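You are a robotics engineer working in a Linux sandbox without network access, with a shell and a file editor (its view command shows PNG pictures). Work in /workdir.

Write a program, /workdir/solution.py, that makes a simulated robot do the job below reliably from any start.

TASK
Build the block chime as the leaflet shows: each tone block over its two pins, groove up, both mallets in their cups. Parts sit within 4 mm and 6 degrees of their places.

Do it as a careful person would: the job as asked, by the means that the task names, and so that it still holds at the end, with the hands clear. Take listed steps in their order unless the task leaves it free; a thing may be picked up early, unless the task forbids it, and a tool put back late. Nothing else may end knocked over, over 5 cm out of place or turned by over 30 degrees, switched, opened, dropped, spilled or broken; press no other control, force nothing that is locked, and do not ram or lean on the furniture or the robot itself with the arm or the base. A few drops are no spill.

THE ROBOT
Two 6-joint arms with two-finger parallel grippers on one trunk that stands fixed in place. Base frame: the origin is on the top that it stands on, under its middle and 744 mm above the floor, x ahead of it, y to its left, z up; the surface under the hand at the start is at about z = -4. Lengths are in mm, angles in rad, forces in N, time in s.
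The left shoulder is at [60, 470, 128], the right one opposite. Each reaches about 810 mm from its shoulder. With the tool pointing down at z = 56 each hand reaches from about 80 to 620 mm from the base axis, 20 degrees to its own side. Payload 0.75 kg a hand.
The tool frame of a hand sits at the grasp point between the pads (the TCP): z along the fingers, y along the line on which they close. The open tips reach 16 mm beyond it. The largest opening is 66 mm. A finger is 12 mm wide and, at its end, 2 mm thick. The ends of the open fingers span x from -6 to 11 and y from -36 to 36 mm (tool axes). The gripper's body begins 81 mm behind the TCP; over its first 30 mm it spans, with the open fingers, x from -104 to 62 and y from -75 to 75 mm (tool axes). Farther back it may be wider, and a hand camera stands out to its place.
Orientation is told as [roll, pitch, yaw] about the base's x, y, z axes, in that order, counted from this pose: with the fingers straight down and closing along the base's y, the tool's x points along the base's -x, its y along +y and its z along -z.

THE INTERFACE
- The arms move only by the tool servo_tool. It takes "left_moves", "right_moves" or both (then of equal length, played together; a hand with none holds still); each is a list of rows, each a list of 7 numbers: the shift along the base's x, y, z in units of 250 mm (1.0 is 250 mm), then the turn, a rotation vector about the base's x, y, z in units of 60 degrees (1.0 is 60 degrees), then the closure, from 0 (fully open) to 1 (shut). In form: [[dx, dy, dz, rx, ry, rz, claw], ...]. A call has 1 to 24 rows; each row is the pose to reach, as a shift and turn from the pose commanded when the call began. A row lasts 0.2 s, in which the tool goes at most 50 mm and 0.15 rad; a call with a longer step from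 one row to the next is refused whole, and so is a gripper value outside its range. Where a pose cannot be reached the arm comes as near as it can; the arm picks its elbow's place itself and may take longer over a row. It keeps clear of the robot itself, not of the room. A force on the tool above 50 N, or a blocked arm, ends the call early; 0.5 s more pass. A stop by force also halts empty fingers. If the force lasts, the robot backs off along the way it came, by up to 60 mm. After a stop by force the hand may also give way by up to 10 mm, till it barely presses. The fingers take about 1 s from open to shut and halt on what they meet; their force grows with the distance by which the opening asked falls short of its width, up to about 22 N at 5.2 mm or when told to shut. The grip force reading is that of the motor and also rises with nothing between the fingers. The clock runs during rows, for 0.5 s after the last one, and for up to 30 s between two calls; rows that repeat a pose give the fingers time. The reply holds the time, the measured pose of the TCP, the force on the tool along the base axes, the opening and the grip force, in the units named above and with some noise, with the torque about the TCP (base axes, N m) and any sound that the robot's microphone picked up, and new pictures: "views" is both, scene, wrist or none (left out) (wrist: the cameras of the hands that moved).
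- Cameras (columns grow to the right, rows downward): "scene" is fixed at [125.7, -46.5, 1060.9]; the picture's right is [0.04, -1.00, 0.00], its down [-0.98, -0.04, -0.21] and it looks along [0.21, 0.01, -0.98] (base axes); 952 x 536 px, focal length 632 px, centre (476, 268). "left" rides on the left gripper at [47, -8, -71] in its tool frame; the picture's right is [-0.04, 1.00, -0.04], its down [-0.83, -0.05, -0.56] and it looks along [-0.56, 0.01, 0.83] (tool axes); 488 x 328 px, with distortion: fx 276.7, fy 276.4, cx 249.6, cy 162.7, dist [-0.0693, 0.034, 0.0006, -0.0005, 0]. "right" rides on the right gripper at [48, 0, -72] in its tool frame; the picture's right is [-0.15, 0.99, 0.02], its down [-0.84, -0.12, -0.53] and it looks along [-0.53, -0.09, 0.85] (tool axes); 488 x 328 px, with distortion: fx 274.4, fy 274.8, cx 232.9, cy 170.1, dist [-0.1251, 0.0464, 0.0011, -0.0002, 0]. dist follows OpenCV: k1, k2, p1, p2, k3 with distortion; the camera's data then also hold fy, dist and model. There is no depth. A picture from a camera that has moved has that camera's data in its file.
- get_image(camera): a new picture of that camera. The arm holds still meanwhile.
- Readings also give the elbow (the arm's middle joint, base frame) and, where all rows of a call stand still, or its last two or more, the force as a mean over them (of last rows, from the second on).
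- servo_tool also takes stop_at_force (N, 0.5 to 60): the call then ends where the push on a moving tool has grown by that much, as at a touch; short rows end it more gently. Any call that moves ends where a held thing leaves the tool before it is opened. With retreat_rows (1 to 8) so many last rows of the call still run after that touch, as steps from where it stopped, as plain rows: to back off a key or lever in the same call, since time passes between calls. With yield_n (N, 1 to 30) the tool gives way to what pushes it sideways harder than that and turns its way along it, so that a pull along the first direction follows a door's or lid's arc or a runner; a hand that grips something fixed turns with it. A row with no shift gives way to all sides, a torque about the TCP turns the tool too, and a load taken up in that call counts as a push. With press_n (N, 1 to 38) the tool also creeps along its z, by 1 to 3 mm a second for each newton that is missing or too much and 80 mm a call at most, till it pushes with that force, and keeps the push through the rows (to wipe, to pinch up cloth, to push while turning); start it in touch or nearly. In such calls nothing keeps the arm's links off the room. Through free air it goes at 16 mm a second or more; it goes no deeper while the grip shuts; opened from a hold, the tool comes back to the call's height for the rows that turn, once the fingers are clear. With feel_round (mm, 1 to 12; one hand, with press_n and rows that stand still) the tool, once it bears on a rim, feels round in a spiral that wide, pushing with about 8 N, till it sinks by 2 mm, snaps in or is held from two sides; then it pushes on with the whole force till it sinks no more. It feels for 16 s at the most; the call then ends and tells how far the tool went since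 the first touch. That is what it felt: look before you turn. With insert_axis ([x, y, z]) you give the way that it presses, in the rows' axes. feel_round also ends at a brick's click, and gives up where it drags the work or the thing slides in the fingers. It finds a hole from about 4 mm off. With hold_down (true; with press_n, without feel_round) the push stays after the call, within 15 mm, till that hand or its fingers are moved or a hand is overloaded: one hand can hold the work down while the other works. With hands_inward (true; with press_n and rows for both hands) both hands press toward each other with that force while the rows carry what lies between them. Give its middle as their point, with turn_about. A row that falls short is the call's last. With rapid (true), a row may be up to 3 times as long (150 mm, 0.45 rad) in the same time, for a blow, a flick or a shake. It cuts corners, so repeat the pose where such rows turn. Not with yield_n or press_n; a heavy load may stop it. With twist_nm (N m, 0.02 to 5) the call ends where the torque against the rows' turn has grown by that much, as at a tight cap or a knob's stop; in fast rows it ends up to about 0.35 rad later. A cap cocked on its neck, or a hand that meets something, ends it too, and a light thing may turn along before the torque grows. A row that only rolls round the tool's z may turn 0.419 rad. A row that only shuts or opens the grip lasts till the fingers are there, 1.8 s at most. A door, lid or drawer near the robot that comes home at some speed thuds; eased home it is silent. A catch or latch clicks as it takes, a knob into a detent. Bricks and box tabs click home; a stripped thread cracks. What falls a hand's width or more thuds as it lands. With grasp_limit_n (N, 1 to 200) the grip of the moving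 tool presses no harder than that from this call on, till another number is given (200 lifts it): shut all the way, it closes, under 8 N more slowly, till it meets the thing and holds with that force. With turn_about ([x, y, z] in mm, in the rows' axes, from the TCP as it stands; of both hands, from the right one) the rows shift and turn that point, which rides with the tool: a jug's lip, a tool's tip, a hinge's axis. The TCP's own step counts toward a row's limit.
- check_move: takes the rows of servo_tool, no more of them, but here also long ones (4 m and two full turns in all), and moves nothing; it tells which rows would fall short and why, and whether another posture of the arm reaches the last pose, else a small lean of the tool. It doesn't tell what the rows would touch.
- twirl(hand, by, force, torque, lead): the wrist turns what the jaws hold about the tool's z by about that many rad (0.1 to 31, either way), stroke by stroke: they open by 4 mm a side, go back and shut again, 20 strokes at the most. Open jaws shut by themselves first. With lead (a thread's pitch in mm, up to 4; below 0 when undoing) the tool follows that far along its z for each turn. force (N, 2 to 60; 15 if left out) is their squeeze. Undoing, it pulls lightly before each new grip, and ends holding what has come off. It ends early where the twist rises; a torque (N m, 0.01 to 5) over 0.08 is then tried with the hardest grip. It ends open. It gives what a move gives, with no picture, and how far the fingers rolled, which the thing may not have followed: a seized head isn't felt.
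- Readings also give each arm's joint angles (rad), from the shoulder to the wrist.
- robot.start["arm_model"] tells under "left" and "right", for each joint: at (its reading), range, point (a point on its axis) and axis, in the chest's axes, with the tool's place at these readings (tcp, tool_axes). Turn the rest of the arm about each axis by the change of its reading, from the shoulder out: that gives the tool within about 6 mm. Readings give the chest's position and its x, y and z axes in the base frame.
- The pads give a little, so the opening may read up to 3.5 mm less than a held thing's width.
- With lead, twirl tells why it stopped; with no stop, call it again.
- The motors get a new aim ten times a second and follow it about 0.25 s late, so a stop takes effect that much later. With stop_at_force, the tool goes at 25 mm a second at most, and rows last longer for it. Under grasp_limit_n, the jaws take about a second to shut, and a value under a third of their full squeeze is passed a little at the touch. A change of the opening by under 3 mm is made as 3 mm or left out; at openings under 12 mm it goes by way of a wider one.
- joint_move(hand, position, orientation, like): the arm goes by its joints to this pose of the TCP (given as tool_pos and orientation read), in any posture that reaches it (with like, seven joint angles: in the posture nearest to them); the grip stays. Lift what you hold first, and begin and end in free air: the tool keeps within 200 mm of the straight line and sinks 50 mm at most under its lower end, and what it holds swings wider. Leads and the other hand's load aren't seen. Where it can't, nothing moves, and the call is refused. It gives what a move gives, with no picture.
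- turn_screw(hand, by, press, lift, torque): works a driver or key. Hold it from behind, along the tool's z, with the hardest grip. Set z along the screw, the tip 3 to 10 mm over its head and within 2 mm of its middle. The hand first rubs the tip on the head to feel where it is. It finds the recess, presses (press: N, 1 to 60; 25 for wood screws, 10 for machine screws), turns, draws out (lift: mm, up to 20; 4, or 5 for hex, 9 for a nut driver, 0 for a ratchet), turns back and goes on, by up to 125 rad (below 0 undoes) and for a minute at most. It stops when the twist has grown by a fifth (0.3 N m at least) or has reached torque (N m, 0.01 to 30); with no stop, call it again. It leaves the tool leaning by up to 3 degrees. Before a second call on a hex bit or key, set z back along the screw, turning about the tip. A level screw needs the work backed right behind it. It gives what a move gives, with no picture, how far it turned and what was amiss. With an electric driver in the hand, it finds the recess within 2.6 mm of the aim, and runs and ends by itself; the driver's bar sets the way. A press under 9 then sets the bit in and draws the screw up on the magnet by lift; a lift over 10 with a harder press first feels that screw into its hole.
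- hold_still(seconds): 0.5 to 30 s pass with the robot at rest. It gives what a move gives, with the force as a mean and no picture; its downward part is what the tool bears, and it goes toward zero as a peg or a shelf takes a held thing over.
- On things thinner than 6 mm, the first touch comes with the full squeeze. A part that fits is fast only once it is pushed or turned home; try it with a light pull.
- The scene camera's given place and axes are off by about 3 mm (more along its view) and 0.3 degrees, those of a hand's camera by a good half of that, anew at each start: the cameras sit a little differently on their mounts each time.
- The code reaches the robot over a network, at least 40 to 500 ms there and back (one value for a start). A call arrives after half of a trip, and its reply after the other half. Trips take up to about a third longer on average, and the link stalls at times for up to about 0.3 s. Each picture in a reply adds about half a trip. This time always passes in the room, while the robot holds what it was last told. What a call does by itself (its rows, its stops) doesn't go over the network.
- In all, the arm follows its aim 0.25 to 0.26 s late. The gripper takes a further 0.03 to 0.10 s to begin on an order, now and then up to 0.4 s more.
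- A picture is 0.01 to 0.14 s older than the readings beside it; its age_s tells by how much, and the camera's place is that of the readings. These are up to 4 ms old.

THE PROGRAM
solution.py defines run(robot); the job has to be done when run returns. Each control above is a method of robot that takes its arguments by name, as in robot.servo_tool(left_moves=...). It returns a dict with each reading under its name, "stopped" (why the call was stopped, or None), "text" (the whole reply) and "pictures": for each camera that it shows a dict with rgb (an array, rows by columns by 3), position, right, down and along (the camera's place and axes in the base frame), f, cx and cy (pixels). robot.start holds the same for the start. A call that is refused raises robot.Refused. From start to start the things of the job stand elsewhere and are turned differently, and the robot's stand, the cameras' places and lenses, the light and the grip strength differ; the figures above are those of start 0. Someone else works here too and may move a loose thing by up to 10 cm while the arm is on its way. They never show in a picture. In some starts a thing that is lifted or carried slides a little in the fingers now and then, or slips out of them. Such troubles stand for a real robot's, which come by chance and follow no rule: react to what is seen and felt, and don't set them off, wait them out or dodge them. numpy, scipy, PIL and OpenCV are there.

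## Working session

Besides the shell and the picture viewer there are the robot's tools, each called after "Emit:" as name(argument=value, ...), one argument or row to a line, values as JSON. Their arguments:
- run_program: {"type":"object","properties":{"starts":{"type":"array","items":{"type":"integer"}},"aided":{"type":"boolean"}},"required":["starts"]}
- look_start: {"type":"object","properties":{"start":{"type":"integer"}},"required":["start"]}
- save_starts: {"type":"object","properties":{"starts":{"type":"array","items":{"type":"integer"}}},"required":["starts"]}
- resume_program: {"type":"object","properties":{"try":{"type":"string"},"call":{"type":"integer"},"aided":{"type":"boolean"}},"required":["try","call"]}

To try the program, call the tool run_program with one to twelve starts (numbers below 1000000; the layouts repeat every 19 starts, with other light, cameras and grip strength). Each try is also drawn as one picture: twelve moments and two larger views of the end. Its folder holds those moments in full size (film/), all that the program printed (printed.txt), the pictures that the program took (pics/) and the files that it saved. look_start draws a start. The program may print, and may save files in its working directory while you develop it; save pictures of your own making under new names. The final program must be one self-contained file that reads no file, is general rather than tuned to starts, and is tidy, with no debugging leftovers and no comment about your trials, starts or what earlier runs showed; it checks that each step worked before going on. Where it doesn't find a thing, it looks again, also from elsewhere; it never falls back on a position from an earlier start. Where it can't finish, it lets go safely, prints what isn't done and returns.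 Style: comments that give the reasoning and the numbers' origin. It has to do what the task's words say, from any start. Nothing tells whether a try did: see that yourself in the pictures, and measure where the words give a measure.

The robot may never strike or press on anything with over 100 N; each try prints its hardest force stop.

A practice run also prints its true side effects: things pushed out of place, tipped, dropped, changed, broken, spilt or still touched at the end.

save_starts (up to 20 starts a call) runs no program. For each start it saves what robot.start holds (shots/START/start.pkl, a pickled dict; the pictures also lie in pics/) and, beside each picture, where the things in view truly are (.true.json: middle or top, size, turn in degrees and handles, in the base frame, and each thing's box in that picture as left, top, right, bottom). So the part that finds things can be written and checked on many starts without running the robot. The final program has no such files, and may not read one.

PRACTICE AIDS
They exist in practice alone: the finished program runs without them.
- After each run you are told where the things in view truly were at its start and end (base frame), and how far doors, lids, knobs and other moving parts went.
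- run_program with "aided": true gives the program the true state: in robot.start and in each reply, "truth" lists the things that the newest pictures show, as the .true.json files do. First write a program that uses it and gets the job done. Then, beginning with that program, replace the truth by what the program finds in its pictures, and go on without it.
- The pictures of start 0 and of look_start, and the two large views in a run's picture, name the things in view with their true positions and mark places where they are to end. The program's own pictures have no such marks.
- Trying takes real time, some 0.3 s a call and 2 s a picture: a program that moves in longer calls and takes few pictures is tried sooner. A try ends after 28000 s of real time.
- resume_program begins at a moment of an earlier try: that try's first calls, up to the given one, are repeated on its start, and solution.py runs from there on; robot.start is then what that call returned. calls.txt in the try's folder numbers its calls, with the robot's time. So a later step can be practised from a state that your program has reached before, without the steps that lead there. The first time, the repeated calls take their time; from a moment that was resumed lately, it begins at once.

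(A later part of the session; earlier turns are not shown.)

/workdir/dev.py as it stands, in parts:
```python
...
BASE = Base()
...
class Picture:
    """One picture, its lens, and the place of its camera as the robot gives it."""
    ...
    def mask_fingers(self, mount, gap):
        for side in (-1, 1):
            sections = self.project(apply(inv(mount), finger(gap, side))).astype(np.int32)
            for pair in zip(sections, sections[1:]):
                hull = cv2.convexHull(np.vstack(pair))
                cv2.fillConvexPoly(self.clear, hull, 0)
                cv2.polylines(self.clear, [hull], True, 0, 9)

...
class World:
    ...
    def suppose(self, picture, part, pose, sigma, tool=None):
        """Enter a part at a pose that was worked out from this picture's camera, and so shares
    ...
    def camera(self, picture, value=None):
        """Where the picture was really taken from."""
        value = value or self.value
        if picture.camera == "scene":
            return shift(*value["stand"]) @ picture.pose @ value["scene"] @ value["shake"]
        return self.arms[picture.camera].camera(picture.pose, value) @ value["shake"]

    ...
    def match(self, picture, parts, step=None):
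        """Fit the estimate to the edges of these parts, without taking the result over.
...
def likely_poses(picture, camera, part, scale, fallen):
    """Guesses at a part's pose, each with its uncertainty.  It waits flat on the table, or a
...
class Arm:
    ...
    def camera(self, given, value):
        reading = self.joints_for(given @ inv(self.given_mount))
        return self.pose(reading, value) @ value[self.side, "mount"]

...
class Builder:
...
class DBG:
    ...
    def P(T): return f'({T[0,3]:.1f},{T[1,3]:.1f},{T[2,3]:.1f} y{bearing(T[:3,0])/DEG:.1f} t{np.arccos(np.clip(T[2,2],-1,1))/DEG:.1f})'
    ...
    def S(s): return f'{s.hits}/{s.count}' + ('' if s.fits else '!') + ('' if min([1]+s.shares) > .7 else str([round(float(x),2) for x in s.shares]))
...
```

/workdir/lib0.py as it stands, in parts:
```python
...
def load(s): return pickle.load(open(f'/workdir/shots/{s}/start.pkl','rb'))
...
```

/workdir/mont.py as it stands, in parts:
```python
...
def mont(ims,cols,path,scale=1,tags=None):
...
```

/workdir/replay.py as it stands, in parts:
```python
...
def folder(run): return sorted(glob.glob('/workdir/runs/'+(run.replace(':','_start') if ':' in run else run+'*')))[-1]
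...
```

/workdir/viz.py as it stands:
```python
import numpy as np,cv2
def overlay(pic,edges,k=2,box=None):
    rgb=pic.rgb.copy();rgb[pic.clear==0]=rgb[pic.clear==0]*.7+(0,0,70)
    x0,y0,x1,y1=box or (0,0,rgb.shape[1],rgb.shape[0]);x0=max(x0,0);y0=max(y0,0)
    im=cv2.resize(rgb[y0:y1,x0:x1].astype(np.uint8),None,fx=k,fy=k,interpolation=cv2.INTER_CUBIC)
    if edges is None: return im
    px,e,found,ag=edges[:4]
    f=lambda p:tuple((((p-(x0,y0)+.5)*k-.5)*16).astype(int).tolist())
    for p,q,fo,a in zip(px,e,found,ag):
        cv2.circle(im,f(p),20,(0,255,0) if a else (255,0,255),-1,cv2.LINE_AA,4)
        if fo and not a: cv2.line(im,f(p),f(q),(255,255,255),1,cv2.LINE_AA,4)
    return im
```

```bash
cd /workdir && cat src/a_parts.py
```

```text
"""Build the block chime: two rails on the base's dowels, six tone blocks over the rails'
pins from the longest to the shortest, then the two mallets into their cups.

A hole catches its pin only within about 2 mm, while the arms' readings are several
millimetres and degrees off.  So every picture is matched, edge by edge, against a model of
the kit, and one Kalman filter learns from these matches both where the parts are and how
wrong the arms and cameras are.  Each step is checked in a picture before the next begins.

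Lengths are in mm, angles in rad, poses are 4 x 4 matrices.  The working frame is the
robot's base frame, raised or lowered so that the table top is z = 0.
"""
import itertools
from collections import namedtuple
from contextlib import suppress

import cv2
import numpy as np
from numpy.linalg import inv, norm

DEG = np.pi / 180
DOWN = np.diag([-1.0, 1.0, -1.0, 1.0])      # the tool at roll = pitch = yaw = 0


class Setback(Exception):
    """A step did not work out; the hand backs off and the step is begun again."""


# ------------------------------------------------------------------------------ poses

def shift(x=0.0, y=0.0, z=0.0):
    pose = np.eye(4)
    pose[:3, 3] = x, y, z
    return pose


def turn(x=0.0, y=0.0, z=0.0):
    """The pose turned by a rotation vector."""
    pose = np.eye(4)
    pose[:3, :3] = cv2.Rodrigues(np.array([x, y, z], float))[0]
    return pose


def apply(pose, points):
    return np.asarray(points, float) @ pose[:3, :3].T + pose[:3, 3]


def offset(goal, start):
    """Shift and rotation vector, in the outer frame's axes, that lead from start to goal."""
    spin = cv2.Rodrigues(goal[:3, :3] @ start[:3, :3].T)[0].ravel()
    return np.r_[goal[:3, 3] - start[:3, 3], spin]


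def nudge(pose, step):
    """The inverse of offset: the pose shifted, and turned about its own origin."""
    result = turn(*step[3:]) @ pose
    result[:3, 3] = pose[:3, 3] + step[:3]
    return result


def tilt_to(direction):
    """The shortest rotation vector that brings the z axis along a direction."""
    x, y, z = direction
    flat = np.hypot(x, y) + 1e-9
    return np.array([-y, x + 1e-9, 0.0]) * np.arctan2(flat, z) / flat


def bearing(vector):
    return np.arctan2(vector[1], vector[0])


def withdrawn(tool, distance):
    """A tool pose, drawn back as nearly straight up as the plane of its pads allows."""
    way = (0, 0, 1) - tool[2, 1] * tool[:3, 1]
    return shift(*distance * way / norm(way)) @ tool


def levelled(tool):
    """A tool pose, turned about its origin to point straight down."""
    return nudge(tool, np.r_[0, 0, 0, -tilt_to(-tool[:3, 2])])


def spanning(a, b):
    """The level pose midway between two points, its x axis from a to b."""
    return shift(*(a + b) / 2) @ turn(z=bearing(b - a))


# ---------------------------------------------------------------------------- the kit

# The kit's proportions, measured in close-up pictures, for a base 300 mm long.  The one
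# factor by which a particular kit is larger or smaller is estimated from its pictures.
BOARD = [(-149.65, -91.55), (149.65, -61.8), (149.65, 61.8), (-149.65, 91.55)]
BOARD_TOP = 15.0
DOWELS = [[(-95.0, 65.0 * side), (65.0, 45.0 * side)] for side in (-1, 1)]
DOWEL_TOP = 29.0
CUPS = [(131.0, -30.0), (131.0, 30.0)]
CUP_RADIUS, CUP_TOP = 11.0, 43.6
PINS = [((i - 2.5) * 40.31, 0.0) for i in range(6)]
RAIL_TOP, FELT_TOP, PIN_TOP = 19.0, 21.1, 42.8
BALL_RADIUS, STICK_RADIUS, STICK_LENGTH = 11.0, 3.95, 125.7     # length from the ball's middle

# Rough colours.  Only their ratios across an edge are used, so light and cast matter little.
(TABLE, WOOD, WOOD_SIDE, WALNUT, WALNUT_SIDE, FELT, PIN, HOLE, DOWEL, BRASS, BRASS_SIDE,
 BORE, GROOVE, BALL, STICK) = range(15)
PALETTE = np.array([
    (100, 135, 145), (215, 180, 120), (130, 110, 70), (120, 78, 48), (40, 26, 18),
    (45, 90, 55), (140, 100, 20), (60, 45, 28), (165, 140, 85), (160, 125, 30), (85, 50, 8),
    (20, 12, 6), (85, 65, 45), (160, 30, 40), (140, 115, 70)], float)


class Shape:
    """Sample points on a thing's edges, and the convex solids it is made of, as seen from
    one eye point.  All in the thing's own frame; `up` is the room's vertical there."""

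    def __init__(self, eye, up, held=False):
        self.eye, self.up, self.held = eye, up, held
        self.edges = []         # rows of point and tangent
        self.solids = []        # bounding planes, and the material of each

    def line(self, a, b, count, trim=0.0):
        a, b = np.array(a, float), np.array(b, float)
        tangent = (b - a) / norm(b - a)
        points = np.linspace(a + trim * tangent, b - trim * tangent, count + 2)[1:-1]
        self.edges.append(np.c_[points, np.tile(tangent, (count, 1))])

    def arc(self, frame, radius, count, middle=0.0, span=2 * np.pi):
        angle = middle + ((np.arange(count) + 0.5) / count - 0.5) * span
        cos, sin, zero = np.cos(angle), np.sin(angle), np.zeros(count)
        self.edges.append(np.c_[apply(frame, radius * np.c_[cos, sin, zero]),
                                np.c_[-sin, cos, zero] @ frame[:3, :3].T])

    def flanks(self, centre, radius, low, high, count):
        """The two lines along which an upright cylinder's side turns out of sight."""
        towards = self.eye[:2] - centre
        spread = np.arccos(radius / max(radius, norm(towards)))
        for angle in bearing(towards) + np.array([-spread, spread]):
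            x, y = centre + radius * np.array([np.cos(angle), np.sin(angle)])
            self.line((x, y, low), (x, y, high), count)

    def prism(self, corners, low, high, lit, shaded, frame=np.eye(4)):
        corners = np.array(corners, float)
        sides = (np.roll(corners, -1, 0) - corners)[:, ::-1] * (1, -1)
        sides /= norm(sides, axis=1, keepdims=True)
        normals = np.vstack([(0, 0, 1), (0, 0, -1), np.c_[sides, np.zeros(len(sides))]])
        normals = normals @ frame[:3, :3].T
        reach = np.r_[high, -low, (sides * corners).sum(1)] + normals @ frame[:3, 3]
        self.solids.append((normals, reach, np.where(normals @ self.up > 0.7, lit, shaded)))

    def cylinder(self, centre, radius, low, high, lit, shaded, frame=np.eye(4)):
        angle = np.arange(12) * np.pi / 6
        corners = centre + 1.015 * radius * np.c_[np.cos(angle), np.sin(angle)]
        self.prism(corners, low, high, lit, shaded, frame)

    def hole(self, centre, radius, height, material=HOLE):
        """A hole, taken as a dark patch on the face at that height."""
        self.cylinder(centre, radius, height - 0.02, height + 0.02, material, material)
        self.arc(shift(*centre, height), radius, 12)

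    def bar(self, half, count):
        """A wooden bar.  Only its upper face gives edges, as shadow blurs those at the foot.
        Rolled over in a hand, its faces are lit anyhow, and its outline is used instead."""
        rolled = self.up[2] < 0.85
        face, across = (2, 1) if abs(self.up[2]) > abs(self.up[1]) else (1, 2)
        sides = (-1, 1) if rolled and self.held else (np.sign(self.up[face]),)
        self.prism(rectangle(*half[:2]), 0, 2 * half[2], WOOD, WOOD if sides[1:] else WOOD_SIDE)
        for side in sides:
            corners = np.tile((0, 0, half[2]), (4, 1))
            corners[:, [0, across]] += rectangle(half[0], half[across])
            corners[:, face] += side * half[face]
            for i in range(4):      # without the marks on its top, the ends must count for more
                self.line(corners[i - 1], corners[i], count if i % 2 else 10 if rolled else 5)

    def cast(self, rays):
        """For rays from the eye: the multiple of each at which it hits, and what it hits."""
        nearest, seen = np.full(len(rays), np.inf), np.full(len(rays), TABLE)
        for normals, reach, materials in self.solids:
            slope = normals @ rays.T + 1e-12
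            cross = (reach - normals @ self.eye)[:, None] / slope
            entries = np.where(slope < 0, cross, -np.inf)
            enter, leave = entries.max(0), np.where(slope > 0, cross, np.inf).min(0)
            hit = (enter > 0) & (enter < leave) & (enter < nearest)
            nearest[hit], seen[hit] = enter[hit], materials[entries[:, hit].argmax(0)]
        return nearest, seen


def rectangle(a, b):
    return np.array([(-a, -b), (a, -b), (a, b), (-a, b)], float)


class Base:
    """Origin under the middle of the board, x towards the cups."""
    name = kind = "base"
    half = np.array([149.65, 91.55, BOARD_TOP / 2])
    ends_from = 110     # edges beyond this x, to either side, are those that mark its ends
    rolls = (0,)        # degrees about its x axis at which it can lie
    # The room that a thing takes up is a list of boxes: middle and half sizes.
    boxes = ([((x, 0, 7.5), (25, 77.5 - x / 10, 7.5)) for x in range(-125, 126, 50)]
             + [((*c, 22), (4, 4, 7)) for pair in DOWELS for c in pair]
             + [((*c, 29), (CUP_RADIUS, CUP_RADIUS, 15)) for c in CUPS])

    def draw(self, shape):
        shape.prism(BOARD, 0, BOARD_TOP, WALNUT, WALNUT_SIDE)
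        for i, z in itertools.product(range(4), (0, BOARD_TOP)):    # the corners are rounded
            shape.line((*BOARD[i - 1], z), (*BOARD[i], z), 32 if i % 2 else 18, trim=12)
        for c in DOWELS[0] + DOWELS[1]:
            shape.cylinder(c, 3.85, BOARD_TOP, DOWEL_TOP - 4, DOWEL, DOWEL)
            shape.cylinder(c, 2.9, BOARD_TOP, DOWEL_TOP, DOWEL, DOWEL)
            shape.flanks(c, 3.85, BOARD_TOP, DOWEL_TOP - 4, 3)
            shape.arc(shift(*c, DOWEL_TOP), 2.9, 3, bearing(c - shape.eye[:2]), 1.7)
        for c in CUPS:
            shape.cylinder(c, CUP_RADIUS, BOARD_TOP, CUP_TOP, BRASS, BRASS_SIDE)
            shape.arc(shift(*c, CUP_TOP), CUP_RADIUS, 16)
            shape.hole(c, 4.45, CUP_TOP, BORE)


class Rail:
    """Origin under its middle, x along it."""
    kind = "rail"
    half = np.array([117.8, 10.0, RAIL_TOP / 2])
    ends_from, rolls = 72, (0, 90)
    feet = np.array([(-80.6, 0, 0), (80.6, 0, 0)])      # the points that must meet their mates
    depth = DOWEL_TOP - BOARD_TOP                       # how far it sinks from there
    boxes = [((0, 0, RAIL_TOP / 2), half)] + [((*c, 31), (2.5, 2.5, 12)) for c in PINS]

    def __init__(self, name):
        self.name = name

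    def draw(self, shape):
        shape.bar(self.half, 36)
        for foot, z in itertools.product(self.feet, (0, RAIL_TOP)):
            shape.hole(foot[:2], 4.8, z)
        pin = PIN if shape.up[2] > 0.5 else BRASS   # lying, they show boldly against the table
        for c in PINS:
            away = bearing(c - shape.eye[:2])
            shape.cylinder(c, 7.85, RAIL_TOP, FELT_TOP, FELT, FELT)
            shape.arc(shift(*c, RAIL_TOP), 7.85, 7, away + np.pi, np.pi)
            shape.arc(shift(*c, FELT_TOP), 7.85, 7, away, np.pi)
            shape.cylinder(c, 2.42, RAIL_TOP, PIN_TOP - 1.5, pin, pin)
            if norm(shape.eye) < 400:       # from further off a pin is under 3 px wide
                shape.flanks(c, 2.42, FELT_TOP, PIN_TOP - 2, 4)


class Block:
    """Origin under its middle, x along it.  Each is 10 mm shorter than the one before."""
    ends_from, rolls = 20, (0, 90, 180)
    depth = PIN_TOP - FELT_TOP

    def __init__(self, index, name, colour):
        self.index, self.colour = index, colour
        self.name = self.kind = name + " block"
        self.half = np.array([82.4 - 5 * index, 13.0, 8.9])
        self.feet = np.array([(-1, 0, 0), (1, 0, 0)]) * (67.5 - 5 * index)
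        self.boxes = [((0, 0, self.half[2]), self.half)]

    def draw(self, shape):
        top = 2 * self.half[2]
        shape.bar(self.half, 24)
        for foot, z in itertools.product(self.feet, (0, top)):
            shape.hole(foot[:2], 3.65, z)
        groove = rectangle(57.85 - 5 * self.index, 6.3)
        shape.prism(groove, top - 0.02, top + 0.02, GROOVE, GROOVE)
        for i in range(4):
            shape.line((*groove[i - 1], top), (*groove[i], top), 16 if i % 2 else 3)


class Mallet:
    """Origin in the middle of the ball, the stick along -z."""
    kind = "mallet"
    half = np.full(3, BALL_RADIUS)
    ends_from = np.inf
    feet = np.array([(0, 0, -STICK_LENGTH)])
    depth = CUP_TOP - BOARD_TOP
    boxes = [((0, 0, 0), half - 1), ((0, 0, -STICK_LENGTH / 2), (4, 4, STICK_LENGTH / 2))]

    def __init__(self, name):
        self.name = name

    def draw(self, shape):
        axis = np.zeros(2)
        nearer = BALL_RADIUS ** 2 / max(norm(shape.eye), 2 * BALL_RADIUS)
        outline = turn(*tilt_to(shape.eye)) @ shift(z=nearer)   # the ball: a disc facing the eye
        radius = np.sqrt(BALL_RADIUS ** 2 - nearer ** 2)
        shape.cylinder(axis, radius, -0.1, 0.1, BALL, BALL, outline)
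        shape.arc(outline, radius, 28)
        lies = shape.up[2] < 0.9
        colour = WOOD if lies else STICK
        shape.cylinder(axis, STICK_RADIUS, -STICK_LENGTH, 1 - BALL_RADIUS, colour, colour)
        if lies or shape.held:      # in a socket it leans anyhow, and only the ball is of use
            shape.flanks(axis, STICK_RADIUS, -STICK_LENGTH, -BALL_RADIUS, 20)
            shape.arc(shift(z=1 - STICK_LENGTH), STICK_RADIUS, 7, bearing(shape.eye), 2.0)


BASE = Base()
RAILS = [Rail("first rail"), Rail("second rail")]
BLOCKS = [Block(index, *entry) for index, entry in enumerate([
    ("red", (150, 40, 40)), ("orange", (180, 95, 30)), ("yellow", (170, 140, 30)),
    ("green", (60, 110, 50)), ("blue", (50, 70, 140)), ("purple", (100, 60, 130))])]
MALLETS = [Mallet("first mallet"), Mallet("second mallet")]
PARTS = [BASE] + RAILS + BLOCKS + MALLETS
```

```bash
cd /workdir && cat src/c_arm.py; cat s_drop.py; cat build.py
```

```text
# ---------------------------------------------------------------------------- the arms

FULL_OPENING = 66.0
FINGERTIP = 16.0        # beyond the tool's origin
# Friction: a first guess at how far a command must lead each joint before it moves, shoulder
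# to wrist.  The second joint's grows with its load; this is with the wrist 500 mm out.
PLAY = np.array([1.2, 14.0, 6.0, 2.0, 2.5, 1.0]) * 1e-3
# The joints' ranges less a margin, in the angles of Arm.tool_at; the elbow stays a little bent.
LOWEST = np.array([-2.95, -1.5, 0.3, -2.95, 0.3, -2.95])
HIGHEST = np.array([2.95, 1.38, 2.85, 2.95, 2.1, 2.95])


class Arm:
    """One arm.  Its methods take and give the tool's real pose: the readings, corrected by
    the offsets of the joints and of the shoulder that the filter has learnt."""

    def __init__(self, robot, side, world):
        self.robot, self.side, self.world = robot, side, world
        model, chest = robot.start["arm_model"][side], np.array(robot.start["chest position"])
        self.shoulder, elbow, wrist = np.array(model["point"])[[1, 3, 5]] + chest
        tool = shift(*model["tcp"] + chest)
        tool[:3, :3] = np.array(model["tool_axes"]).T
        self.links = norm(elbow - self.shoulder), norm(wrist - elbow), norm(tool[:3, 3] - wrist)
        self.reading = self.joints_for(tool)
        self.command = self.tool_at(self.reading)
        self.given_mount = inv(self.command) @ Picture(side, robot.start["pictures"][side]).pose

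        self.keys = [(side, "joints"), (side, "shoulder"), (side, "mount")]
        world.set(self.keys[0], np.zeros(6), np.array([1, 1, 1, 3, 3, 3]) * DEG)
        world.set(self.keys[1], np.zeros(3), [3, 3, 3])
        world.set(self.keys[2], self.given_mount, spread(2.5, 0.2))
        world.arms[side] = self

        self.play, self.heading = PLAY, np.zeros(6)     # heading: each joint's last direction
        self.gap = self.opening = FULL_OPENING      # as read, and as asked for
        self.part = self.hold = None                # what it holds, and its pose in the tool
        self.source = self.width = None             # where that came from, and how wide it is
        self.calibrated = False

    def tool_at(self, joints):
        upper, fore, hand = self.links
        return (shift(*self.shoulder) @ turn(z=joints[0]) @ turn(y=joints[1]) @ shift(z=upper)
                @ turn(y=joints[2]) @ shift(z=fore)
                @ turn(z=joints[3]) @ turn(y=joints[4]) @ turn(z=joints[5]) @ shift(z=hand))

    def joints_for(self, tool):
        """The inverse of tool_at, elbow up.  Out of reach, the elbow comes out straight."""
        upper, fore, hand = self.links
        wrist = tool[:3, 3] - hand * tool[:3, 2] - self.shoulder
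        elbow = np.arccos(np.clip((wrist @ wrist - upper**2 - fore**2) / (2 * upper * fore), -1, 1))
        lift = (np.arctan2(norm(wrist[:2]), wrist[2])
                - np.arctan2(fore * np.sin(elbow), upper + fore * np.cos(elbow)))
        rest = (turn(z=bearing(wrist)) @ turn(y=lift + elbow)).T @ tool
        return np.array([bearing(wrist), lift, elbow, bearing(rest[:, 2]),
                         np.arccos(np.clip(rest[2, 2], -1, 1)), np.arctan2(rest[2, 1], -rest[2, 0])])

    def pose(self, reading=None, value=None):
        value = value or self.world.value
        joints = (self.reading if reading is None else reading) + value[self.side, "joints"]
        return shift(*value["stand"] + value[self.side, "shoulder"]) @ self.tool_at(joints)

    def reading_for(self, pose):
        value = self.world.value
        moved = shift(*-value["stand"] - value[self.side, "shoulder"]) @ pose
        return self.joints_for(moved) - value[self.side, "joints"]

    def camera(self, given, value):
        reading = self.joints_for(given @ inv(self.given_mount))
        return self.pose(reading, value) @ value[self.side, "mount"]

    def reaches(self, pose):
        joints = self.reading_for(pose)
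        return bool(((joints > LOWEST) & (joints < HIGHEST)).all())

    def drawn_in(self, pose, bend=0.29):
        """The pose, moved level towards the shoulder till the elbow is bent by so much and the
        wrist is off its stop."""
        inward = self.shoulder[:2] - pose[:2, 3]
        for _ in range(int((norm(inward) - 200) / 3)):
            joints = self.reading_for(pose)
            if joints[2] > bend and joints[4] < HIGHEST[4]:
                break
            pose = shift(*3 * inward / norm(inward)) @ pose
        return pose

    def swing(self, start, goal):
        """Poses from start to goal, a row apart.  They go round the shoulder and count the
        tool's yaw from the arm, so the wrist never winds through its stop."""
        def polar(pose):
            reach = pose[:3, 3] - self.shoulder
            local = turn(z=-bearing(reach)) @ pose @ DOWN
            tilt = tilt_to(local[:3, 2])
            return np.r_[bearing(reach), norm(reach[:2]), reach[2], tilt[:2],
                         bearing((turn(*-tilt) @ local)[:, 0])]

        a, b = polar(start), polar(goal)
        change = abs(b - a)
        length = norm([change[0] * max(a[1], b[1]), *change[1:3]])
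        angle = abs((b - a)[[0, 5]].sum()) + norm(change[3:5])
        count = int(max(length / 26, angle / 0.1)) + 1      # well inside a row's limits
        return [shift(*self.shoulder) @ turn(z=p[0]) @ shift(p[1], 0, p[2]) @ turn(*p[3:5])
                @ turn(z=p[5]) @ DOWN for p in np.linspace(a, b, count + 1)[1:]]

    def rows(self, commands):
        rows, spin = [], np.zeros(3)
        for pose in commands:
            step = offset(pose, self.command)
            # Past half a turn, keep counting the same way round.
            other_way = step[3:] * (1 - 2 * np.pi / max(norm(step[3:]), 1e-9))
            spin = min(step[3:], other_way, key=lambda option: norm(option - spin))
            rows.append(np.r_[step[:3] / 250, spin / (60 * DEG), 1 - self.opening / FULL_OPENING])
        return {self.side + "_moves": np.array(rows).tolist()}

    def send(self, commands):
        steps = [self.command]
        for pose in commands:
            last, step = steps[-1], offset(pose, steps[-1])
            count = int(max(norm(step[:3]) / 48, norm(step[3:]) / 0.145)) + 1
            steps += [nudge(last, step * (i + 1) / count) for i in range(count)]
        for first in range(1, len(steps), 24):
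            batch = steps[first:first + 24]
            reply = self.robot.servo_tool(**self.rows(batch))
            roll, pitch, yaw = reply[self.side + "_orientation"]
            tool = (shift(*reply[self.side + "_tool_pos"])
                    @ turn(z=yaw) @ turn(y=pitch) @ turn(x=roll) @ DOWN)
            self.reading, self.gap = self.joints_for(tool), reply[self.side + "_finger_gap"]
            self.command = batch[-1]
            self.force = np.array(reply[self.side + "_wrist_force"])  #DBG
            if reply["stopped"] or "out of reach" in reply["text"]:     # the call ended early
                self.command, self.heading = tool, np.zeros(6)
                raise Setback(f"the {self.side} arm {reply['stopped'] or 'fell short'}")

    def follow(self, path, touching=False):
        """Move through these real poses, each joint commanded ahead by its play.  What the arm
        then falls short by in free air is sag, which the next moves make up for."""
        commands, start, came = [], self.reading, self.heading
        at, load = start, np.ones(6)
        for pose in path:
            aim = self.reading_for(pose)
            self.heading = np.where(abs(aim - at) > 7e-4, np.sign(aim - at), self.heading)
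            load[1] = np.sin(aim[1:3].cumsum()) @ self.links[:2] / 500
            commands.append(self.tool_at(aim + self.play * load * self.heading))
            at = aim
        self.send(commands + commands[-1:])     # the extra row lets it come to rest
        DBG.moves.append((self.side, touching, start, at, 0, self.heading, self.reading, DBG.ncall, self.joints_for(commands[-1]), self.play))  #DBG
        if not touching:
            sag = offset(self.tool_at(at), self.tool_at(self.reading))
            self.command = nudge(self.command, -0.7 * sag.clip(-spread(20, 3), spread(20, 3)))
            turned_back = (self.heading - came) / 2 * (abs(at - start).max() < 0.12)
            lag = (at - self.reading).clip(-0.02, 0.02) * turned_back
            self.play = (self.play + 0.1 * lag).clip(0.3 * PLAY, 2.5 * PLAY)

    def move(self, goal, touching=False):
        """A short, direct move.  Gives what is left of it."""
        self.follow(self.swing(self.pose(), goal), touching)
        DBG.log('    move', 'T' if touching else '', DBG.P(goal @ DOWN), 'left', offset(goal, self.pose()) / spread(1, 1), 'F', self.force)  #DBG
        return offset(goal, self.pose())

    def grip(self, opening):
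        self.opening = min(opening, FULL_OPENING)
        self.send([self.command] * 2)

    def spread_fingers(self):
        """Let an empty hand open wide during its next move, for its camera's sake."""
        if not self.part:
            self.opening = FULL_OPENING

    def grips(self, width):
        """The pads give, so the gap reads up to 3.5 mm less than the width."""
        return -5 < self.gap - width < 3

    def allows(self, path):
        """Whether the robot would take the tool that way without fouling itself."""
        path = path[::-(len(path) // 24 + 1)][::-1]
        reply = self.robot.check_move(**self.rows(self.tool_at(self.reading_for(p)) for p in path))
        if "would fall short" in reply["text"]: DBG.log('   check', reply['text'][:300])  #DBG
        return "would fall short" not in reply["text"]

    def can_descend_to(self, goal):
        above = self.drawn_in(shift(z=200 - goal[2, 3]) @ goal, 0.5)
        return self.allows([self.drawn_in(pose) for pose in self.swing(self.pose(), above)] + [goal])

    def boxes(self):
        """The room that the hand takes up."""
        sections, tool = finger_points(self.gap), self.pose()
        slices = [np.vstack(pair) for pair in zip(sections, sections[1:])]
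        fingers = [((each.min(0) + each.max(0)) / 2, np.ptp(each, axis=0) / 2) for each in slices]
        return [(tool @ shift(*middle), np.array(half)) for middle, half in GRIPPER_BOXES + fingers]

    def picture(self):
        picture = Picture(self.side, self.robot.get_image(camera=self.side)["pictures"][self.side])
        picture.mask_fingers(self.world.value[self.side, "mount"], self.gap)
        self.reading = self.joints_for(picture.pose @ inv(self.given_mount))
        # The errors change a little with posture and load, so the offsets may drift.
        self.world.loosen((self.side, "joints"), np.full(6, 0.01 * DEG))
        self.world.loosen((self.side, "shoulder"), np.full(3, 0.05))
        return picture


# -------------------------------------------------------------------------- clearances

def skin(middle, half, spacing=12):
    """Points on the surface of a box."""
    grid = np.array(list(itertools.product(
        *[np.linspace(-1, 1, int(2 * h / spacing) + 2) for h in half])))
    return middle + grid[abs(grid).max(1) == 1] * half


# The gripper behind its fingers, in the tool's frame: slide, motor, front and rear camera.
GRIPPER_BOXES = [((0, 0, -80), (30, 75, 18)), ((-4, 0, -150), (32, 38, 53)),
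                 ((-70, 0, -117), (38, 23, 23)), ((54, 0, -80), (14, 15, 16))]
GRIPPER = np.vstack([skin(*box) for box in GRIPPER_BOXES])


def finger_points(gap):
    """Points on both fingers, as cross-sections from the tip upwards."""
    sections = np.hstack([finger(gap, side) for side in (-1, 1)])
    sections = np.hstack([sections, sections[:, [0, 1, 4, 5]] * (0, 1, 1)])
    return np.vstack([np.linspace(a, b, 4, endpoint=False) for a, b in zip(sections, sections[1:])])


def clearance(points, boxes, limit=30.0):
    """The least distance of any point from any box; negative inside one."""
    least = limit
    low, high = points.min(0) - limit, points.max(0) + limit
    for pose, half in boxes:
        extent = abs(pose[:3, :3]) @ half
        if ((pose[:3, 3] + extent > low) & (pose[:3, 3] - extent < high)).all():
            beyond = abs((points - pose[:3, 3]) @ pose[:3, :3]) - half
            least = min(least, (norm(beyond.clip(0), axis=1) + beyond.max(1).clip(None, 0)).min())
    return least



# practice only: let parts fall or lie wrongly on purpose, to exercise the recovery
MOST_STEPS = 45
DROPS = globals().get('DROPS') or {1: 'seat', 2: 'side', 3: 'flip', 4: 'seat', 6: 'over', 7: 'side'}
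_fit = Builder.fit
def roll_on(self, giver, part, face):
    sc = self.world.scale; taker = self.other(giver)
    spot = self.free_spots(part, self.arms)[0] @ resting(part, face, sc)
    self.calibrate(taker, BASE); self.park(taker)
    o = HANDOVER @ turn(z=0 if giver.side == 'right' else np.pi) @ resting(part, face - 40, sc)
    if giver.part: o = min((o @ turn(z=w) for w in (0, np.pi)), key=lambda g: abs(giver.reading_for(g @ inv(giver.hold))[5]))
    else: o = self.pick(giver, part, o)
    self.travel(giver, o @ inv(giver.hold)); self.look(giver)
    self.lay_down(taker, self.pick(taker, part, spot))
def fit(self, arm, number, planned):
    part = arm.part; how = DROPS.pop(len(self.chime()) - 1, None)
    if how is None: return _fit(self, arm, number, planned)
    DBG.log('SABOTAGE', part.name, how)
    if how in ('side', 'flip'):
        roll_on(self, arm, part, 90)
        if how == 'flip': roll_on(self, arm, part, 180)
        self.world.forget(part); self.doubted.add(part)
    else:
        off = shift(7, 9, part.depth + 14) @ turn(z=.06) if how == 'seat' else shift(20, 30, 50) @ turn(z=.5)
        self.travel(arm, planned @ off @ inv(arm.hold))
        arm.grip(40); arm.move(shift(z=50) @ arm.pose()); arm.grip(0)
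    raise Setback('dropped on purpose ' + part.name)
Builder.fit = fit
import glob,sys,re
fs=sorted(glob.glob('/workdir/src/[a-y]_*.py'));body=''.join(open(f).read() for f in fs)
dev=body+open('/workdir/src/z_dbg.py').read()
final=''.join(l for l in body.splitlines(True) if '#DBG' not in l)
open('/workdir/dev.py','w').write(dev);open('/workdir/final.py','w').write(final)
if sys.argv[1:2]==['resume']:    # build.py resume RUN:START CALL [script.py]
    import pickle,base64,zlib,numpy as np,replay,dev as D
    start,calls,moves,snaps=pickle.load(open(replay.folder(sys.argv[2])+'/rec.pkl','rb'));n=int(sys.argv[3]);sn=snaps[n]
    start=dict(start,pictures={k:dict(p,rgb=np.zeros((9,9,3),np.uint8)) for k,p in start['pictures'].items()})
    for side,a in zip(('right','left'),sn['arms']):
        if 'command' not in a:
            class R: pass
            R.start=start;m=[m for m in moves if m[0]==side and m[7]<=n][-1]
            a.update(command=D.Arm(R,side,D.World()).tool_at(m[3]+m[4]+np.array([1.2,13,6,2.5,4,1.5])*1e-3*m[5]),sag=m[4],heading=m[5],calibrated=True)
    dev+='\nRESUME = %r\n'%base64.b64encode(zlib.compress(pickle.dumps((start,sn,n))))
    if len(sys.argv)>4: dev+=open(sys.argv[4]).read()
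if len(sys.argv)>1: open('/workdir/solution.py','w').write(final if sys.argv[1]=='final' else dev)
```

```bash
cd /workdir && cat src/z_dbg.py | cut -c1-260; W=170 ./lg 023:9 0 20 | head -30; cat t_seek.py | cut -c1-220
```

```text
# ==== development only ====
import pickle, time, traceback
class DBG:
    ncc = {}; routes = {}; verbose = False; lines = []; edges = None; hook = None; ncall = 0
    @staticmethod
    def log(*a):
        with np.printoptions(precision=2, suppress=True, linewidth=200):
            s = f'[{DBG.ncall}] ' + ' '.join(f'{x:.2f}' if isinstance(x, (float, np.floating)) else str(x) for x in a)
        DBG.lines.append(s)
        if DBG.verbose: print(s)
    @staticmethod
    def P(T): return f'({T[0,3]:.1f},{T[1,3]:.1f},{T[2,3]:.1f} y{bearing(T[:3,0])/DEG:.1f} t{np.arccos(np.clip(T[2,2],-1,1))/DEG:.1f})'
    @staticmethod
    def S(s): return f'{s.hits}/{s.count}' + ('' if s.fits else '!') + ('' if min([1]+s.shares) > .7 else str([round(float(x),2) for x in s.shares]))
    @staticmethod
    def cand(part, pose, value, s):
        DBG.log('   cand', part.name, DBG.ncc.get(pose.tobytes(), 0.), DBG.P(value[part]), 's', round(value['scale'][0], 3).__str__(), DBG.S(s))
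    moves = []
    @staticmethod
    def look(b, arm, pic, sg):
        w = b.world
        s = ' '.join(f"{p.name.replace('first ','1').replace('second ','2')[:3]}:{DBG.S(x)}" for p, x in sg.items() if x.count)
        if arm and arm.part: DBG.log('  look', s, 'hold', DBG.P(DOWN @ arm.hold), 'd', offset(arm.hold, DBG.old) / spread(1, 1))
        else: DBG.log('  look', pic.camera, s, f's {w.scale:.4f}', *([w.value[arm.side, 'joints'] / DEG] if arm else []))
        DBG.snap(b)
    snaps = {}
    @staticmethod
    def snap(b):
        w = b.world; N = lambda k: getattr(k, 'name', k)
        DBG.snaps[DBG.ncall] = dict(value={N(k): v.copy() for k, v in w.value.items()}, rows={N(k): v for k, v in w.rows.items()}, cov=w.cov.copy(),
            known=[p.name for p in w.known], doubted=[p.name for p in b.doubted], disturbed=[p.name for p in b.disturbed], leaflets=b.leaflets,
            arms=[dict(reading=a.reading, gap=a.gap, opening=a.opening, part=N(a.part), hold=a.hold, command=a.command, source=a.source, width=a.width, play=a.play, heading=a.heading, calibrated=a.calibrated) for a in b.arms])
    @staticmethod
    def restore(b, sn):
        w = b.world; P = {p.name: p for p in PARTS}; K = lambda k: P.get(k, k)
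        w.value = {K(k): v.copy() for k, v in sn['value'].items()}; w.rows = {K(k): v for k, v in sn['rows'].items()}; w.cov = sn['cov'].copy(); w.known = [P[k] for k in sn['known']]
        b.doubted = {P[k] for k in sn['doubted']}; b.leaflets = sn['leaflets']; b.disturbed = {P[k] for k in sn.get('disturbed', [])}
        for a, d in zip(b.arms, sn['arms']): a.__dict__.update(d); a.part = P.get(a.part); a.width = a.width or a.gap + 2; b.disturbed |= {a.part} - {None}

class Recorder:
    def __init__(s, robot): s.robot = robot; s.start = robot.start; s.Refused = robot.Refused; s.calls = []
    def __getattr__(s, name):
        def call(**kw):
            DBG.ncall += 1
            try: r = getattr(s.robot, name)(**kw)
            except s.Refused as e: s.calls.append((name, kw, str(e))); raise
            s.calls.append((name, kw, r)); return r
        return call
_run = run
def run(robot):
    rec = Recorder(robot); t0 = time.time()
    try:
        if 'RESUME' in globals():
            import base64, zlib
            rec.start, sn, DBG.ncall = pickle.loads(zlib.decompress(base64.b64decode(RESUME))); rec.calls = [('old', {}, '')] * DBG.ncall
            b = Builder(rec); DBG.restore(b, sn); globals().get('script', Builder.build)(b)
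        else: _run(rec)
    except Exception: DBG.log('CRASH', traceback.format_exc()[-700:])
    DBG.log('END calls', DBG.ncall, 'pics', sum(c[0] == 'get_image' for c in rec.calls), 'real s', time.time() - t0, 'cpu', time.process_time())
    open('log.txt', 'w').write('\n'.join(DBG.lines) + '\n')
    def pack(r):
        if not isinstance(r, dict) or not r.get('pictures'): return r
        return dict(r, pictures={k: dict(p, rgb=cv2.imencode('.png', p['rgb'])[1]) for k, p in r['pictures'].items()})
    pickle.dump((rec.start, [(n, k, pack(r)) for n, k, r in rec.calls], DBG.moves, DBG.snaps), open('rec.pkl', 'wb'))
    print(DBG.lines[-1])
[1] travel right (280.0,-680.0,280.0 y-40.1 t0.0) room 18.00 ends 30.00 30.00 3 305.90
[4] travel left (330.0,500.0,280.0 y0.0 t0.0) room 18.00 ends 30.00 30.00 3 286.90
[7] leaflet 0.47 [544. -68.] 444
[7] leaflet 0.32 [488. 596.] 412
[8] cand base 0.64 (381.7,-102.0,0.0 y99.6 t0.0) s 1.053 97/97
[8] cand base 0.54 (400.0,-128.4,0.0 y99.4 t0.0) s 1.005 31/96![0.04]
[8] cand base 0.53 (379.3,-56.5,0.0 y99.5 t0.0) s 1.012 39/94![0.25]
[8] cand base 0.52 (390.7,-86.8,-0.0 y-69.3 t0.0) s 0.987 40/166![0.28, 0.11]
[8] cand base 0.51 (399.6,-130.9,0.0 y-69.3 t0.0) s 1.015 38/168![0.08, 0.14]
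[9] travel right (329.1,-162.2,215.0 y48.8 t0.0) room 18.00 ends 30.00 30.00 3 280.60
[12] look right
[12] cand base 0.60 (388.4,-121.2,-0.0 y99.5 t0.0) s 0.958 40/77![1.0, 0.07]
[12] cand base 0.58 (390.7,-157.3,-0.0 y-73.9 t0.0) s 0.978 18/149![0.16, 0.24]
[12] cand base 0.56 (377.8,-148.5,0.0 y-68.5 t0.0) s 1.024 25/98![0.16, 0.07]
[12] cand base 0.55 (395.7,-147.8,0.0 y99.3 t0.0) s 1.011 22/109![0.19, 0.05]
[12] cand base 0.54 (374.4,-100.8,0.0 y99.0 t0.0) s 1.042 95/101
[13] travel right (322.5,-161.7,215.0 y49.6 t0.0) room 18.00 ends 30.00 30.00 1 215.00
[15] look right bas:70/73
[16] travel right (281.6,-144.0,205.4 y-13.4 t17.2) room 18.00 ends 30.00 30.00 1 205.40
[18] look right bas:150/151
[19] travel right (280.8,-209.7,205.4 y49.7 t17.2) room 18.00 ends 30.00 30.00 1 205.40
"t_seek.py RUN:START part calls...: search recorded pictures for a part with the present code"
import sys,os,replay,dev,time
from dev import *
from viz import overlay;from mont import mont
ims=[];tags=[]
for a in sys.argv[1:]:
    if ':' in a: run=a;continue
    if not a.isdigit(): p=[q for q in PARTS if q.name.replace('first ','1').replace('second ','2').startswith(a)][0];continue
    b,pic=replay.state(run,int(a));w=b.world;w.forget(p);b.disturbed.add(p);DBG.lines=[];t0=time.time();leads=b.seek(pic,[p])
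    if os.environ.get('V'): print('\n'.join(DBG.lines))
    sg=w.match(pic,list(w.known))[2]
    print(run,a,p.name,(DBG.P(w.value[p]),DBG.S(sg[p])) if p in w.known else 'NOT FOUND',np.round([l[1] for l in leads]).tolist(),len(DBG.lines),f'{time.time()-t0:.0f}s')
    if p in w.known: w.match(pic,[p])
    ims.append(overlay(pic,DBG.edges if p in w.known else None,1.3*(1 if pic.camera!='scene' else .512)));tags.append(run+' '+a)
mont(ims,min(3,len(ims)),'v/m1.png',1,tags)
```

```bash
cd /workdir && export OMP_NUM_THREADS=1 && cat replay.py | cut -c1-240; cat > t_b.py <<'E'
import sys,pickle,replay,dev
from dev import *
from viz import overlay;from mont import mont
run=sys.argv[1]
start,calls,moves,snaps=pickle.load(open(replay.folder(run)+'/rec.pkl','rb'))
class R: pass
R.start=start
ims=[]
for n in map(int,sys.argv[2:]):
    b=Builder(R);w=b.world
    k,p=list(calls[n-1][2]['pictures'].items())[0]
    pic=Picture(k,dict(p,rgb=cv2.imdecode(p['rgb'],-1)))
    if k!='scene': pic.mask_fingers(w.value[k,'mount'],66)
    for pose,sig in list(likely_poses(pic,w.camera(pic),BASE,1.0,False))[:1]:
        w.suppose(pic,BASE,pose,sig);s=w.match(pic,[BASE])[2][BASE];print(n,k,DBG.P(pose),DBG.S(s),s.shares)
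    ims.append(overlay(pic,DBG.edges,1.6*(1 if pic.camera!='scene' else .512)))
mont(ims,2,'v/m1.png',1,sys.argv[2:])
E
python t_b.py 024:9 8 12 15 44
```

```text
"""replay.py RUN calls... : replays a try with the program version that ran it (or dev.py with NEW=1) and draws overlays"""
import sys,os,pickle,glob,importlib.util,numpy as np,cv2
from viz import overlay;from mont import mont
def folder(run): return sorted(glob.glob('/workdir/runs/'+(run.replace(':','_start') if ':' in run else run+'*')))[-1]
def loadrec(run):
    start,calls,moves=pickle.load(open(folder(run)+'/rec.pkl','rb'))[:3]
    for n,k,r in calls:
        if isinstance(r,dict) and r.get('pictures'):
            for p in r['pictures'].values(): p['rgb']=cv2.imdecode(p['rgb'],1)
    return start,calls,moves
def state(run,n,cache={}):
    "the builder as it stood just after the look at call n, and that picture"
    import dev
    if run not in cache: cache[run]=loadrec(run),pickle.load(open(folder(run)+'/rec.pkl','rb'))[3]
    (start,calls,_),snaps=cache[run];sn=snaps[n]
    class R:
        Refused=KeyError
        def check_move(s,**k): return dict(text='')
    r=R();r.start=start;b=dev.Builder(r);w=b.world;dev.DBG.restore(b,sn)
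    cam=calls[n-1][1]['camera'];pic=dev.Picture(cam,calls[n-1][2]['pictures'][cam])
    if cam!='scene': pic.mask_fingers(w.value[cam,'mount'],w.arms[cam].gap)
    return b,pic
if __name__=='__main__':
    import dev
    ims=[];tags=[]
    for a in sys.argv[1:]:
        if ':' in a: run=a;continue
        b,pic=state(run,int(a));dev.DBG.edges=None
        if b.world.known and not os.environ.get('RAW'): b.world.match(pic,list(b.world.known))
        k=float(os.environ.get('K',1.3));ims.append(overlay(pic,dev.DBG.edges,k*(1 if pic.camera!='scene' else .512)));tags.append(run+' '+a)
    mont(ims,min(len(ims),int(4/k)),'v/m1.png',1,tags)
8 scene (387.9,-89.8,0.0 y100.0 t0.0) 97/97 [np.float64(1.0)]
12 right (391.6,-122.6,0.0 y100.0 t0.0) 41/78![1.0, 0.07] [np.float64(1.0), np.float64(0.06976744186046512)]
15 right (379.8,-81.1,0.0 y100.0 t0.0) 113/118 [np.float64(1.0)]
44 right (372.8,-48.5,0.0 y95.0 t0.0) 76/122![0.14, 0.49] [np.float64(0.14285714285714285), np.float64(0.4857142857142857)]
```

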